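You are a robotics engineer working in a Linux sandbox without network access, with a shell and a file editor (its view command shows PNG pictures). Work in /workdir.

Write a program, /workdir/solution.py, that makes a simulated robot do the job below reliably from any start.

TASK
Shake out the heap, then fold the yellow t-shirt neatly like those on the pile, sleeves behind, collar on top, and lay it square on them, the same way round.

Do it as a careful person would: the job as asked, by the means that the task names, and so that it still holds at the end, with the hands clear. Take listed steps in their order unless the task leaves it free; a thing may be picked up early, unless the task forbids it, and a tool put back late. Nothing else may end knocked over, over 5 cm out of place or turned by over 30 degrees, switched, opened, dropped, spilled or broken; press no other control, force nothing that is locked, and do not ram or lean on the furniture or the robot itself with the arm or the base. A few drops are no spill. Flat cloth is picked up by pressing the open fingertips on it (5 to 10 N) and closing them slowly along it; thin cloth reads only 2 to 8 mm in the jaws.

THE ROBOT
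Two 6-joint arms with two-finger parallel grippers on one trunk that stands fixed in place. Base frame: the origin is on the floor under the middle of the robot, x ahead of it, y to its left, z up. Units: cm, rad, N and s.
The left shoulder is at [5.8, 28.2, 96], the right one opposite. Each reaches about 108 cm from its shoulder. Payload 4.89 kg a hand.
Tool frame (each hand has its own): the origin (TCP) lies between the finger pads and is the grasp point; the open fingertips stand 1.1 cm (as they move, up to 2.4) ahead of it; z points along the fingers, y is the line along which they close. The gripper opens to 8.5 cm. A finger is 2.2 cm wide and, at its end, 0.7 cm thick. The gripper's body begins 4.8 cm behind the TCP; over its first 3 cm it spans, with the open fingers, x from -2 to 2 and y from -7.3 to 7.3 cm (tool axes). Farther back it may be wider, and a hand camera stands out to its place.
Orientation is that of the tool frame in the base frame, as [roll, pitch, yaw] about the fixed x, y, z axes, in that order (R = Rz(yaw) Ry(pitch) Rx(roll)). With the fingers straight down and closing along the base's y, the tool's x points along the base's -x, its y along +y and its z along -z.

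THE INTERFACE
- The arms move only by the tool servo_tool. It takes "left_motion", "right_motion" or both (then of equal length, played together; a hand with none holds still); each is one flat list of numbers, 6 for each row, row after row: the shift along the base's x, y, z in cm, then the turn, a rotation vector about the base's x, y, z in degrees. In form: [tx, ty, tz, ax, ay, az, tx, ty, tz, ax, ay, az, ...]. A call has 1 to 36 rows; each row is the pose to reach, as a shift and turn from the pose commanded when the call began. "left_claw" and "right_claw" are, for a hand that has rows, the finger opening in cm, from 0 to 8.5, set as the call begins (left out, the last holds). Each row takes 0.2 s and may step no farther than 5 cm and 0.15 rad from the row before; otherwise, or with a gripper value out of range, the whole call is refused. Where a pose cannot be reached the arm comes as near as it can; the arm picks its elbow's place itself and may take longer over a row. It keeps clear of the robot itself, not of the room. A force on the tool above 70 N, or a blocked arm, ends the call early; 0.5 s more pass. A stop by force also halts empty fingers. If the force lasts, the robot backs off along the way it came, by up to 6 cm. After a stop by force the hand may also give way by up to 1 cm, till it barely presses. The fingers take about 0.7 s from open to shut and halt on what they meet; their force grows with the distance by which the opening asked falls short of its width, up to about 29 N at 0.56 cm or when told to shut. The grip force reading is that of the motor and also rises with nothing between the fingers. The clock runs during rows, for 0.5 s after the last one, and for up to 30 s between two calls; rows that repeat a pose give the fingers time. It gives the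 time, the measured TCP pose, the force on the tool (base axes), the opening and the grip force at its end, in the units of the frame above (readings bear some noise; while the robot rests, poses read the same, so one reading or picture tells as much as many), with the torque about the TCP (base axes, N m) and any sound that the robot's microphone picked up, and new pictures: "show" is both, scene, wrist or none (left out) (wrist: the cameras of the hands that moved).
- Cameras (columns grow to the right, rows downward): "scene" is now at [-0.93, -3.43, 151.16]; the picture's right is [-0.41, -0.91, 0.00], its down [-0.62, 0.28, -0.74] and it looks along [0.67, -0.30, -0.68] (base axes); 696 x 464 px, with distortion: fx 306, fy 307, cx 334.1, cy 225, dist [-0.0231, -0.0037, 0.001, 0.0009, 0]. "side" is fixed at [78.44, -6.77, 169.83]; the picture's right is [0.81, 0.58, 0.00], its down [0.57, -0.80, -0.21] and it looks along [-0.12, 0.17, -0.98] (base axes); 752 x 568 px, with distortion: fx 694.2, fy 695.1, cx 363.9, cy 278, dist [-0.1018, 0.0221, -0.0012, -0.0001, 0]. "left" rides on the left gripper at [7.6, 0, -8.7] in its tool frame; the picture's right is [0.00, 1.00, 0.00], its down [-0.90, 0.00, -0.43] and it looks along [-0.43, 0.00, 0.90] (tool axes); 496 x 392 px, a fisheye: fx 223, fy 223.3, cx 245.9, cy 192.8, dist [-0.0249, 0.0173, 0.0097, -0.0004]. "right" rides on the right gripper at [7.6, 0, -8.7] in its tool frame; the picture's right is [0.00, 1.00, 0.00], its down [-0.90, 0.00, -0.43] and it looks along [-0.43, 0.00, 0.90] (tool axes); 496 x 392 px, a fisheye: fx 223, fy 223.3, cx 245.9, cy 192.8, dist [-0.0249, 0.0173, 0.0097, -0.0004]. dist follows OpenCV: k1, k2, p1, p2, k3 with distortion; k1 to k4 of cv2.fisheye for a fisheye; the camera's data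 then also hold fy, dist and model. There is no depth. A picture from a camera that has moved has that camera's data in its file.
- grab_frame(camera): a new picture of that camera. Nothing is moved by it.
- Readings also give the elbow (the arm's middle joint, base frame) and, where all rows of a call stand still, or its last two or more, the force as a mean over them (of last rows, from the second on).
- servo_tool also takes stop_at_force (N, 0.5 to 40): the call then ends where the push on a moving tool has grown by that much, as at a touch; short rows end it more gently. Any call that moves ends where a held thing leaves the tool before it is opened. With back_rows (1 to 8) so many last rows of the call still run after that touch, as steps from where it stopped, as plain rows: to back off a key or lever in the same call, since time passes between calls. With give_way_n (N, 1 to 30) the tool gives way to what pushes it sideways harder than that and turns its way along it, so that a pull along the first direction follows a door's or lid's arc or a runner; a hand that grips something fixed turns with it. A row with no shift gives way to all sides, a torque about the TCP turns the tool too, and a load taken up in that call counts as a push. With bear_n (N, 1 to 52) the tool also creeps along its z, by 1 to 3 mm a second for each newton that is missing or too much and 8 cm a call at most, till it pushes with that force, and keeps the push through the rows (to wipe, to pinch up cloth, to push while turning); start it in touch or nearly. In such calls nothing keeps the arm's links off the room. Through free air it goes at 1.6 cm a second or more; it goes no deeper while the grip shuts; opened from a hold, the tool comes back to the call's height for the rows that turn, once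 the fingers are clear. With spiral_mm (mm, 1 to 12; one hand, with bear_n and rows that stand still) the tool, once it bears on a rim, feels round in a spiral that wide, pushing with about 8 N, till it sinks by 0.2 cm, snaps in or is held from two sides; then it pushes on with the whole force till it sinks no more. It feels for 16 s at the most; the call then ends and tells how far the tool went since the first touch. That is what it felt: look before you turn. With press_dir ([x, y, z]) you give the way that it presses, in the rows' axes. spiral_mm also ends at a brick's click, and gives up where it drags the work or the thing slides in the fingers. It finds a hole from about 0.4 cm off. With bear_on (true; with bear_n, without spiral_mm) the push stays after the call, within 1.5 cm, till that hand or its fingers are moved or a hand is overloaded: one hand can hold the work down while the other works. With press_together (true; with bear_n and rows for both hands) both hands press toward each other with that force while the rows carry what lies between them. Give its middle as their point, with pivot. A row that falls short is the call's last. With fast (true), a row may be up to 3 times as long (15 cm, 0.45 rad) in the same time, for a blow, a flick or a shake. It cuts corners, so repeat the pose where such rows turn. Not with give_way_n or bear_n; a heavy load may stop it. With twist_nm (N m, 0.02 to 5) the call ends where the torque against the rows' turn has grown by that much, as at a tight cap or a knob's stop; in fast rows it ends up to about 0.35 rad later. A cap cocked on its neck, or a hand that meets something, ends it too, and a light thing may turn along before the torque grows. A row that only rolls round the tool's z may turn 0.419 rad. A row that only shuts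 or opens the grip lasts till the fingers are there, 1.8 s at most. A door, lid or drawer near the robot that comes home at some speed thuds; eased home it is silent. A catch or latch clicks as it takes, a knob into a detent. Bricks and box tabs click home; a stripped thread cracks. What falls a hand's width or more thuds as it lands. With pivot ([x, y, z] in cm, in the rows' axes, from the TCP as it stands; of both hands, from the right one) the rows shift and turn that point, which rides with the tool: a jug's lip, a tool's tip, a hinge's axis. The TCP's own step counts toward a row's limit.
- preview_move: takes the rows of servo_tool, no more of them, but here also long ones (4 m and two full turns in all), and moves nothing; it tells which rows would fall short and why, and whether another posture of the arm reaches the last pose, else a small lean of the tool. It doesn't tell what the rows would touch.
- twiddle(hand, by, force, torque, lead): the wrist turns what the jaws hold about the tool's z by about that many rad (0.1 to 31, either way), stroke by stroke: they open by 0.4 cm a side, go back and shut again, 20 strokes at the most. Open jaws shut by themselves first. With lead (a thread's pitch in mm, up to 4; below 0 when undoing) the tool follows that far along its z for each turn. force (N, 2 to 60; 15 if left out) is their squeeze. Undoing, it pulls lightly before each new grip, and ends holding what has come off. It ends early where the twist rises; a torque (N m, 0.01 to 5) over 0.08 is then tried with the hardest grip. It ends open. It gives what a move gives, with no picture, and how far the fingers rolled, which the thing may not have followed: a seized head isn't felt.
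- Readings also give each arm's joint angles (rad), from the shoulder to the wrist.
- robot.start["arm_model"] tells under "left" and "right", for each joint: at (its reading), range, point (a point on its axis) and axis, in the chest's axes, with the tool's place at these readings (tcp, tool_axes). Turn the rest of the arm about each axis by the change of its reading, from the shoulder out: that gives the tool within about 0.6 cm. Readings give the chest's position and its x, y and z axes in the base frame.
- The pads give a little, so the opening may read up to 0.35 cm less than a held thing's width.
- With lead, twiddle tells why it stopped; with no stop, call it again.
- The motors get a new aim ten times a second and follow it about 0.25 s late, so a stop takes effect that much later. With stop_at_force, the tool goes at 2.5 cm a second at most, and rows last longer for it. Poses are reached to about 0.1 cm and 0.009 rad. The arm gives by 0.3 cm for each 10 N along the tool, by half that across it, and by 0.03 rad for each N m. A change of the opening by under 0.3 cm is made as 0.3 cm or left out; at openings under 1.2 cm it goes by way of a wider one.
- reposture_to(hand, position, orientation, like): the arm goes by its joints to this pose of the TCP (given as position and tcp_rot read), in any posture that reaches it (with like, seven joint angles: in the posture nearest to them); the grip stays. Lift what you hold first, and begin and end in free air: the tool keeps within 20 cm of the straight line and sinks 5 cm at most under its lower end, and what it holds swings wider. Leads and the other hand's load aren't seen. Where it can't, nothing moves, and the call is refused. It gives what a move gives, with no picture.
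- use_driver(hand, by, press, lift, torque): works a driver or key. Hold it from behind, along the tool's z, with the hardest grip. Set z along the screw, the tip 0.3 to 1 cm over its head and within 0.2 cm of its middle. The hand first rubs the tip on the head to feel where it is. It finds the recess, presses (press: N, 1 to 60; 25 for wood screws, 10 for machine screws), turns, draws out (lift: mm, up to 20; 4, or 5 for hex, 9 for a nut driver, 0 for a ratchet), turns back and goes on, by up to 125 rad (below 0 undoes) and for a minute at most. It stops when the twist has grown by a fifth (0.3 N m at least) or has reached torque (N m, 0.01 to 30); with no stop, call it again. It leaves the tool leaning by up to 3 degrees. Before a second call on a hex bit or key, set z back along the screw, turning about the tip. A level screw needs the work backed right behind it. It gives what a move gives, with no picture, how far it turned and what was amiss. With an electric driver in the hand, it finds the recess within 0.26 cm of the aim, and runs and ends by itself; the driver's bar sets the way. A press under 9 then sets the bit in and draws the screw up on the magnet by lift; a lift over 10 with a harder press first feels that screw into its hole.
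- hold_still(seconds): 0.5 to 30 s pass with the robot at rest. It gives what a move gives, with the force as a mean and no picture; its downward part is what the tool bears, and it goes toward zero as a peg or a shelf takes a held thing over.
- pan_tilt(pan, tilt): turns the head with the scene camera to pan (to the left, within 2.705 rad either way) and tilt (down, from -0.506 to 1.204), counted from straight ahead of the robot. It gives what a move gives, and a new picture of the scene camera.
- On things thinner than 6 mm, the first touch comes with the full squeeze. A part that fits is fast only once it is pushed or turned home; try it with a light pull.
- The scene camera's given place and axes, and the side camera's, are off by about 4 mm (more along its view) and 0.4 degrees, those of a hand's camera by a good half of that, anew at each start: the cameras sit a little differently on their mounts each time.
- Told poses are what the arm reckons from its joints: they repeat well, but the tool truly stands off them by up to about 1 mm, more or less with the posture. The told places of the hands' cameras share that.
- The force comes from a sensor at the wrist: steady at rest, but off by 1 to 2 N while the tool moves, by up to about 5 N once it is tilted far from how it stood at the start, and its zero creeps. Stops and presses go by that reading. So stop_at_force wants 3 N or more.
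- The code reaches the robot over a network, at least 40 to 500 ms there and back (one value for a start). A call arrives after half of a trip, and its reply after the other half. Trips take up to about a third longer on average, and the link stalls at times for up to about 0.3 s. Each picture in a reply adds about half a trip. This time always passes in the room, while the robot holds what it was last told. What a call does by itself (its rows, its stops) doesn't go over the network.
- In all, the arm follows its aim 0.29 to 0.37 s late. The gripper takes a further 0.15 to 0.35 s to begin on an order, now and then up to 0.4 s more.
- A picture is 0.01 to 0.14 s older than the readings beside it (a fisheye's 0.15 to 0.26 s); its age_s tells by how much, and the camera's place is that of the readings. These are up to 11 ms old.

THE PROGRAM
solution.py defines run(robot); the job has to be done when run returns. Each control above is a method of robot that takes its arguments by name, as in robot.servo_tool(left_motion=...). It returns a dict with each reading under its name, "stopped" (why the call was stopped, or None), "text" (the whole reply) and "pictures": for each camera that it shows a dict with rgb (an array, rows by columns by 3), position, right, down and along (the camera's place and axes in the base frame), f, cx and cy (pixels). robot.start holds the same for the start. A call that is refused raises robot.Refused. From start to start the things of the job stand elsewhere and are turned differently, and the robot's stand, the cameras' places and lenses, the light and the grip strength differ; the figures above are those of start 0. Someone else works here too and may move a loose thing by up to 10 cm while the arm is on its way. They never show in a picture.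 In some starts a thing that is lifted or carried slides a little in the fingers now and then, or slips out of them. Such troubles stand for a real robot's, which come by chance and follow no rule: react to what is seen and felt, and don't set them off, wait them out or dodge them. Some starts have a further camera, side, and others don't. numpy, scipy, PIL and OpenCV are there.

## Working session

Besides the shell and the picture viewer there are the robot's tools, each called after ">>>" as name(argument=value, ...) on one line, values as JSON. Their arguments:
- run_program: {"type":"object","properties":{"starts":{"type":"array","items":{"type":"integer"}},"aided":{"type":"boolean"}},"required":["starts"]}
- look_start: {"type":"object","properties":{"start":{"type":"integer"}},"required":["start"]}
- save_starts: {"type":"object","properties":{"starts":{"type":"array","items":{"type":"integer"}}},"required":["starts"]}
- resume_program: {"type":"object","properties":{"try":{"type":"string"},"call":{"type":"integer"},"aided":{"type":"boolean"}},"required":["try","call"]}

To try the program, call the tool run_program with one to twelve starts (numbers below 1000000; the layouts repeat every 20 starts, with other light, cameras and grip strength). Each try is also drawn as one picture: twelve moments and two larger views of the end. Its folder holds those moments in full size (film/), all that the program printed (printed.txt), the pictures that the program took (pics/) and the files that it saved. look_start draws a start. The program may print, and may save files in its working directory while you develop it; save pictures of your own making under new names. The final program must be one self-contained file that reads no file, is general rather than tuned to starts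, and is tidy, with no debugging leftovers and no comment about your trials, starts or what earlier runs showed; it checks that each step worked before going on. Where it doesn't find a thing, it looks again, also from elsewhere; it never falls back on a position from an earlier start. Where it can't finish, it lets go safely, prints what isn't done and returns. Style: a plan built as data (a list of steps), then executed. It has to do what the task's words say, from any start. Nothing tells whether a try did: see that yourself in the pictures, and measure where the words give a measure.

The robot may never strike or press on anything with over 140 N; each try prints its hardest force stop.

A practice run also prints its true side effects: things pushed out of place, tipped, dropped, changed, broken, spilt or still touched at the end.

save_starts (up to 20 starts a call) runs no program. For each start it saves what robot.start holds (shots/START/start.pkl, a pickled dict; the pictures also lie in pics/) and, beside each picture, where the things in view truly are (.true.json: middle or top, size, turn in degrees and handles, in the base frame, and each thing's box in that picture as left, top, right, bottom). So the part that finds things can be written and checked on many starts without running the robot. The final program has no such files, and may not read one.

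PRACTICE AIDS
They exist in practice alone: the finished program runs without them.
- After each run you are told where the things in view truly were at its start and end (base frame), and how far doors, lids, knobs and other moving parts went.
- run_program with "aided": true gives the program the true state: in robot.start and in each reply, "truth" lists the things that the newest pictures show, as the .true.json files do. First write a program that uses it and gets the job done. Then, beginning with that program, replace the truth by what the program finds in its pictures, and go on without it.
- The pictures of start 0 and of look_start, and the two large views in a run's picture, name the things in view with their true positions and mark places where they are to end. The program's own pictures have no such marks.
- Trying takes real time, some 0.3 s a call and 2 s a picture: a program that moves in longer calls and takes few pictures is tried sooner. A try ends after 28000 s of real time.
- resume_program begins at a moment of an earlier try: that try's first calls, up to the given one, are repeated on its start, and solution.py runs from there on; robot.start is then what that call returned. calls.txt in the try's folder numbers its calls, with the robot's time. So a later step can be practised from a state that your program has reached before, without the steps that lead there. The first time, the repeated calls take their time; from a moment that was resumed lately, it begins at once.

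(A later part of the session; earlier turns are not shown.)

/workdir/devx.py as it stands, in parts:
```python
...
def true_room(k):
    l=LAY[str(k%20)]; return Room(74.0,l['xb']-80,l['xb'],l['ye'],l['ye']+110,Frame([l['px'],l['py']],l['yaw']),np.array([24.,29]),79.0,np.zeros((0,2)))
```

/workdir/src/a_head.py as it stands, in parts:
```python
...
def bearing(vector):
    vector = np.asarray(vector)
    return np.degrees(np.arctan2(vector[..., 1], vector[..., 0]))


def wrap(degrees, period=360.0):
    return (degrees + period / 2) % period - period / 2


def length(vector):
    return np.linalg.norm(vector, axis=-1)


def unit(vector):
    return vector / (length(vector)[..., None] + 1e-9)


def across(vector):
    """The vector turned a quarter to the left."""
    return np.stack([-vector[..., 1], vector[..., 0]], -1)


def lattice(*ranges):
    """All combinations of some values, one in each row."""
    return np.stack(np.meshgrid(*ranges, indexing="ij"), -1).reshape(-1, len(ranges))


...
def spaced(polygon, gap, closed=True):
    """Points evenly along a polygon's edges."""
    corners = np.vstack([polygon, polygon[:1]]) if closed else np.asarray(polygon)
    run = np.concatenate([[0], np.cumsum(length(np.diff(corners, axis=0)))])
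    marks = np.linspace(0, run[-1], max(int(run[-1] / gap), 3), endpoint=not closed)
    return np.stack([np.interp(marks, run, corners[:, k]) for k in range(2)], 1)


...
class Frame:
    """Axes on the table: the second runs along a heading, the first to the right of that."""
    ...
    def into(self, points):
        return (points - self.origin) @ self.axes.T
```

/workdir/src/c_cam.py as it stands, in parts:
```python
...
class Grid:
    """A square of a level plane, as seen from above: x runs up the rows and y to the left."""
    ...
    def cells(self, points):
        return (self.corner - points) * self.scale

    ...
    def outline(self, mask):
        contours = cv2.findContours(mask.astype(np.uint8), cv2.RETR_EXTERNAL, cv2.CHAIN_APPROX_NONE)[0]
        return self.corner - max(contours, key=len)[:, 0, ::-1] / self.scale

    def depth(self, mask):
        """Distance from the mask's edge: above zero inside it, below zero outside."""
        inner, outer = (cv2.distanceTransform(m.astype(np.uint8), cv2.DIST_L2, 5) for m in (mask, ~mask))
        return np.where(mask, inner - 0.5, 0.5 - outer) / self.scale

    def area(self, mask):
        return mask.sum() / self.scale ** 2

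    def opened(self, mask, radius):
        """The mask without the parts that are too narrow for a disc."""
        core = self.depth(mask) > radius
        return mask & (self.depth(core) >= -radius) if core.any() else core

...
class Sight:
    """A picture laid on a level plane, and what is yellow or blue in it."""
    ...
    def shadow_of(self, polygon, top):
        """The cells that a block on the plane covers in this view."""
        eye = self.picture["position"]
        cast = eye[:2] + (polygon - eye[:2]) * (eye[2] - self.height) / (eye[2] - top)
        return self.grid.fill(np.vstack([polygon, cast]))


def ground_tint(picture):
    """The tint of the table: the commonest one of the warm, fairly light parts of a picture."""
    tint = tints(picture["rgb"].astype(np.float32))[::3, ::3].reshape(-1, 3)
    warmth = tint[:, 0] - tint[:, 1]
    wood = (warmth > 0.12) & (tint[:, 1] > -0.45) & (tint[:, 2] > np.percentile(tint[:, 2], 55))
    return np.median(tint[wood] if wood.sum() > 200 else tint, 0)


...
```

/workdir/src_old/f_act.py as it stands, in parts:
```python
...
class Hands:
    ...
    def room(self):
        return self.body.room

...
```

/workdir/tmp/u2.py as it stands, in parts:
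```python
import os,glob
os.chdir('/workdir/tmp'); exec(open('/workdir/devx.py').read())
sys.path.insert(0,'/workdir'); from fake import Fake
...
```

```bash
cd /workdir; cat > src/d_fit.py <<'E'

# ---------------------------------------------------------------- the shape of a t-shirt

# Half the outline of a t-shirt that lies flat: across from its middle, and up from its hem.
PATTERN = np.array([(0, 0), (17.6, 0), (17.6, 28.8), (21, 27.6), (26.3, 36.3), (14.6, 43.6), (6.5, 46.8),
                    (5.8, 47.8), (3, 46.3), (0, 45.9)])
HALF_WIDTH, SHIRT_LENGTH = PATTERN[1, 0], PATTERN[:, 1].max()
SIDES = (1, -1)


def mirrored(points):
    return np.vstack([points, np.asarray(points)[::-1] * [-1, 1]])


def refine(misses, guesses, scales):
    fits = [optimize.least_squares(lambda step: misses(guess + step * scales), np.ones(len(scales)), loss="cauchy",
                                   f_scale=0.6, diff_step=0.05, max_nfev=20) for guess in np.subtract(guesses, scales)]
    best = int(np.argmin([fit.cost for fit in fits]))
    return guesses[best] + (fits[best].x - 1) * scales, fits[best].fun


def find_print(sight, within):
    """The middle of the print within a mask, and the heading from its dark part to its red one."""
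    grid = sight.grid
    ink = ndimage.binary_opening(within & sight.seen & ~sight.yellow, iterations=2)
    red, dark = ink & (sight.red > 0.33), ink & (sight.red < 0.1) & (sight.blue > -0.15) & (sight.light < -0.45)
    reds, darks = grid.pieces(red, 4), grid.pieces(dark, 12)
    if not reds and not darks:
        return None, None
    middles = [grid.points[pieces[0]].mean(0) for pieces in (reds, darks) if pieces]
    whole = len(middles) == 2 and 4 < length(middles[0] - middles[1]) < 10
    return np.mean(middles, 0), bearing(middles[0] - middles[1]) if whole else None


class Shirt:
    """How the shirt lies on the table, as far as a picture tells."""

    def __init__(self, sight, mask):
        self.sight, self.grid, self.mask = sight, sight.grid, mask
        self.depth, self.area = self.grid.depth(mask), self.grid.area(mask)
        self.outline = spaced(self.grid.outline(mask), 0.5)
        self.centre = self.grid.points[mask].mean(0)
        self.print, self.print_yaw = find_print(sight, mask)
        self.front = self.fit_front() if self.print_yaw is not None else None

    def within(self, points):
        return self.grid.at(self.depth, points)

    def inset(self, point, distance):
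        """A place a little inside a point of the outline, and the heading into the cloth there."""
        near = self.mask & (length(self.grid.points - point) < 4.5)
        inward = unit(self.grid.points[near].mean(0) - point)
        return point + distance * inward, bearing(inward)

    def tips(self):
        """The narrow ends that stick out of a heap, and how much each is like a sleeve's."""
        narrow = ndimage.binary_opening(self.mask & ~self.grid.opened(self.mask, 2.6), iterations=2)
        pieces = self.grid.pieces(narrow, 0.5)
        return [(self.grid.points[piece].mean(0), self.grid.area(piece)) for piece in pieces]

    def corners(self):
        """The two points of the outline that are farthest apart, and the one farthest from their line."""
        gaps = length(self.outline[:, None] - self.outline)
        first, second = self.outline[list(np.unravel_index(gaps.argmax(), gaps.shape))]
        return first, second, self.outline[abs((self.outline - first) @ across(second - first)).argmax()]

    def extent(self, frame, places, axis):
        """Where the cloth begins and ends along one axis of a frame, at places on the other."""
        steps = np.arange(-32.0, 56.0, 0.2)
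        points = np.stack(np.broadcast_arrays(steps, np.reshape(places, (-1, 1)))[::1 - 2 * axis], -1)
        cloth = self.within(frame.out(points)) > 0
        return steps[cloth.argmax(1)] * cloth.any(1), steps[::-1][cloth[:, ::-1].argmax(1)] * cloth.any(1)

    def fit_skirt(self):
        """The frame in which the hem and the sides next to it lie open, if they do."""
        edges = mirrored(spaced([(0.5, 0), (HALF_WIDTH, 0), (HALF_WIDTH, 20)], 1.5, False))
        bare = mirrored(spaced([(0.5, -3), (HALF_WIDTH + 3, -3), (HALF_WIDTH + 3, 18)], 3.0, False))
        inner = lattice(np.arange(-13, 14, 6.5), np.arange(4, 23, 6.0))
        shifts = lattice(np.arange(-6, 7, 2.0), np.arange(-28, -11, 2.0))[:, None]
        trials = []
        for yaw in np.arange(0, 360, 6.0):
            on, off, under = (self.within(Frame(self.centre, yaw).out(part + shifts)) for part in (edges, bare, inner))
            cost = abs(on).clip(0, 3).mean(1) + (off + 1).clip(0, 3).mean(1) + (1 - under).clip(0, 3).mean(1)
            if self.print is not None:
                cost += 0.15 * abs(Frame(self.centre, yaw).into(self.print)[0] - shifts[:, 0, 0])
            if self.print_yaw is not None:
                cost += abs(wrap(yaw - self.print_yaw)) > 50
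            trials.append((cost.min(), *Frame(self.centre, yaw).out(shifts[cost.argmin(), 0]), yaw))
        pose, misses = refine(lambda pose: self.within(Frame(pose[:2], pose[2]).out(edges)),
                              np.array([min(trials)[1:]]), np.array([1, 1, 3]))
        self.skirt_miss = abs(misses).clip(0, 4).mean()
        return Frame(pose[:2], pose[2]) if self.skirt_miss < 1.3 else None

    def fit_front(self):
        """The frame of a shirt that lies face up and at full length, from its print, collar and hem."""
        hem = spaced([(-7.5, 0), (7.5, 0)], 1.0, False)
        collar = mirrored(spaced([(8.0, 46.2), *PATTERN[6:]], 0.7, False)) - [0, SHIRT_LENGTH]

        def misses(pose):
            frame, (size, hem_skew, collar_skew) = Frame(pose[:2], pose[2]), pose[3:]
            edges = np.vstack([hem + hem[:, ::-1] * hem_skew, collar + collar[:, :1] * [0, collar_skew] + [0, size]])
            return np.append(self.within(frame.out(edges)), [2 * frame.into(self.print)[0], 5 * hem_skew, 8 * collar_skew])

        guesses = []
        for turn in (-8, 0, 8):
            frame = Frame(self.print, self.print_yaw + turn)
            low, high = (np.median(ends) for ends in self.extent(frame, [-2, 0, 2], 1))
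            guesses.append([*frame.out([0, low]), frame.yaw, high - low + 1.8, 0, 0])
        pose, miss = refine(misses, np.array(guesses), np.array([1, 1, 2, 1, 0.05, 0.05]))
        self.size, self.front_miss = pose[3], (abs(miss[:len(hem)]).mean(), abs(miss[len(hem):-3]).mean(), *pose[4:])
        sound = abs(self.size - SHIRT_LENGTH) < 3.3 and abs(miss).mean() < 0.5 and abs(pose[4:]).max() < 0.25
        return Frame(pose[:2], pose[2]) if sound else None

    def edge(self, side):
        """A side's edge as a line (its distance from the middle at hem and shoulder), and its greatest bulge."""
        levels = np.linspace(2.5, self.size - 5.5, 40)
        distances = side * self.extent(self.front, levels, 0)[side > 0]
        line = np.polyfit(levels, distances, 1)
        return np.polyval(line, [0, self.size]), abs(distances - np.polyval(line, levels)).max()
E
cat > tmp/u3.py <<'E'
import os,glob
os.chdir('/workdir/tmp'); exec(open('/workdir/devx.py').read())
A=[]
fs=[f for f in sorted(glob.glob('/workdir/runs/00[57]_start*/top_[1-5].pkl')+glob.glob('/workdir/runs/007*/top_0.pkl')) if not(f.endswith('1.pkl') and '005' in f)]
for f in fs:
    p,tr,c=pickle.load(open(f,'rb')); p=dict(p,opening=8.5); p['ground']=ground_tint(p); k=int(f.split('start')[1].split('/')[0]); room=true_room(k)
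    t=time.time(); g=Grid(c,40,4); s=Sight(g,p,74.3)
    m=s.yellow&~s.shadow_of(room.board.out(box(room.board_size)),80); ps=g.pieces(m,80)
    if not ps: continue
    sh=Shirt(s,ndimage.binary_fill_holes(ndimage.binary_closing(ps[0],iterations=2))); t1=time.time(); sk=sh.fit_skirt(); t2=time.time()
    im=s.image.clip(0,255).astype(np.uint8)[:,:,::-1].copy()
    def poly(P,c): cv2.polylines(im,[(g.cells(P)[:,::-1]*8).astype(np.int32)],False,c,1,cv2.LINE_AA,3)
    if sk: poly(sk.out([(-17.6,20),(-17.6,0),(17.6,0),(17.6,20)]),(255,0,0))
    if sh.front: poly(sh.front.out(mirrored(PATTERN)*[1,sh.size/47.8]),(0,0,255))
    n=f.split('start')[1].replace('/top','')[:-4]+f[15+0:17]
    print(n,int(sh.area),'print',sh.print is not None,sh.print_yaw is not None,'skirt %.2f'%sh.skirt_miss,(np.round([sh.size,*sh.front_miss],2),sh.front and sh.front.into(sh.print).round(1)) if sh.print_yaw is not None else '','%.2f %.2f'%(t1-t,t2-t1))
    cv2.putText(im,n,(3,14),0,.5,(0,0,255),1); A.append(cv2.resize(im,(274,274),interpolation=cv2.INTER_AREA))
while len(A)%7: A.append(A[0]*0)
cv2.imwrite('a.png',np.vstack([np.hstack(A[i:i+7]) for i in range(0,len(A),7)]))
E
python3 tmp/u3.py
```

```text
100_205 1239 print True False skirt 0.18  0.04 0.04
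101_205 1298 print False False skirt 0.15  0.04 0.03
101_305 1443 print True True skirt 0.39 (array([ 4.394e+01,  3.000e-02,  1.600e-01, -4.000e-02, -5.000e-02]), None) 0.06 0.03
101_405 1373 print True True skirt 1.10 (array([4.339e+01, 1.500e-01, 6.100e-01, 2.000e-02, 1.000e-02]), None) 0.06 0.03
101_505 1176 print False False skirt 0.89  0.03 0.03
102_205 1327 print False False skirt 0.13  0.03 0.03
102_305 1423 print True True skirt 0.41 (array([ 4.323e+01,  5.000e-02,  1.900e-01, -0.000e+00, -3.000e-02]), None) 0.06 0.03
102_405 1285 print False False skirt 0.52  0.03 0.03
104_205 1188 print False False skirt 0.19  0.03 0.03
104_305 1586 print False False skirt 0.10  0.03 0.03
104_405 1381 print True True skirt 0.39 (array([ 3.944e+01,  6.000e-02,  1.000e-01,  3.000e-02, -3.000e-02]), None) 0.06 0.03
104_505 1479 print True True skirt 0.32 (array([ 4.062e+01,  1.000e-01,  3.000e-01, -2.000e-02, -1.000e-02]), None) 0.05 0.03
106_205 1279 print False False skirt 0.15  0.03 0.03
106_305 1574 print False False skirt 0.33  0.03 0.03
106_405 1646 print False False skirt 0.09  0.03 0.03
106_505 1687 print False False skirt 0.27  0.03 0.03
111_205 1283 print False False skirt 0.18  0.03 0.03
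111_305 1695 print False False skirt 0.19  0.03 0.03
111_405 1685 print False False skirt 0.35  0.03 0.03
111_505 1403 print True True skirt 0.39 (array([ 4.22e+01,  5.00e-02,  1.30e-01,  8.00e-02, -2.00e-02]), None) 0.06 0.03
123_205 935 print True True skirt 1.18 (array([37.27,  0.1 ,  0.33,  0.1 ,  1.19]), None) 0.06 0.03
123_305 1569 print True True skirt 1.33 (array([ 4.605e+01,  7.000e-02,  1.200e-01, -1.600e-01,  3.000e-02]), array([-0.1, 24.7])) 0.05 0.03
127_205 829 print False False skirt 2.03  0.03 0.03
127_305 1363 print True False skirt 1.49  0.03 0.03
127_405 1336 print True False skirt 1.53  0.03 0.03
127_505 1330 print True True skirt 1.49 (array([42.75,  0.12,  0.13,  0.09, -0.14]), None) 0.06 0.03
136_205 892 print False False skirt 1.79  0.03 0.03
136_305 1574 print True True skirt 1.43 (array([ 4.723e+01,  7.000e-02,  1.100e-01, -6.000e-02,  2.000e-02]), array([-0. , 27.2])) 0.06 0.03
137_205 1056 print False False skirt 1.50  0.03 0.03
139_205 885 print False False skirt 1.82  0.03 0.03
139_305 1550 print False False skirt 0.68  0.03 0.03
139_405 1623 print False False skirt 0.84  0.03 0.03
139_505 1412 print True True skirt 0.32 (array([ 4.342e+01,  5.000e-02,  1.300e-01,  5.000e-02, -1.000e-02]), None) 0.06 0.03
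111_007 1697 print False False skirt 0.20  0.03 0.03
111_107 1436 print False False skirt 1.02  0.03 0.03
111_207 1059 print False False skirt 1.06  0.03 0.03
```

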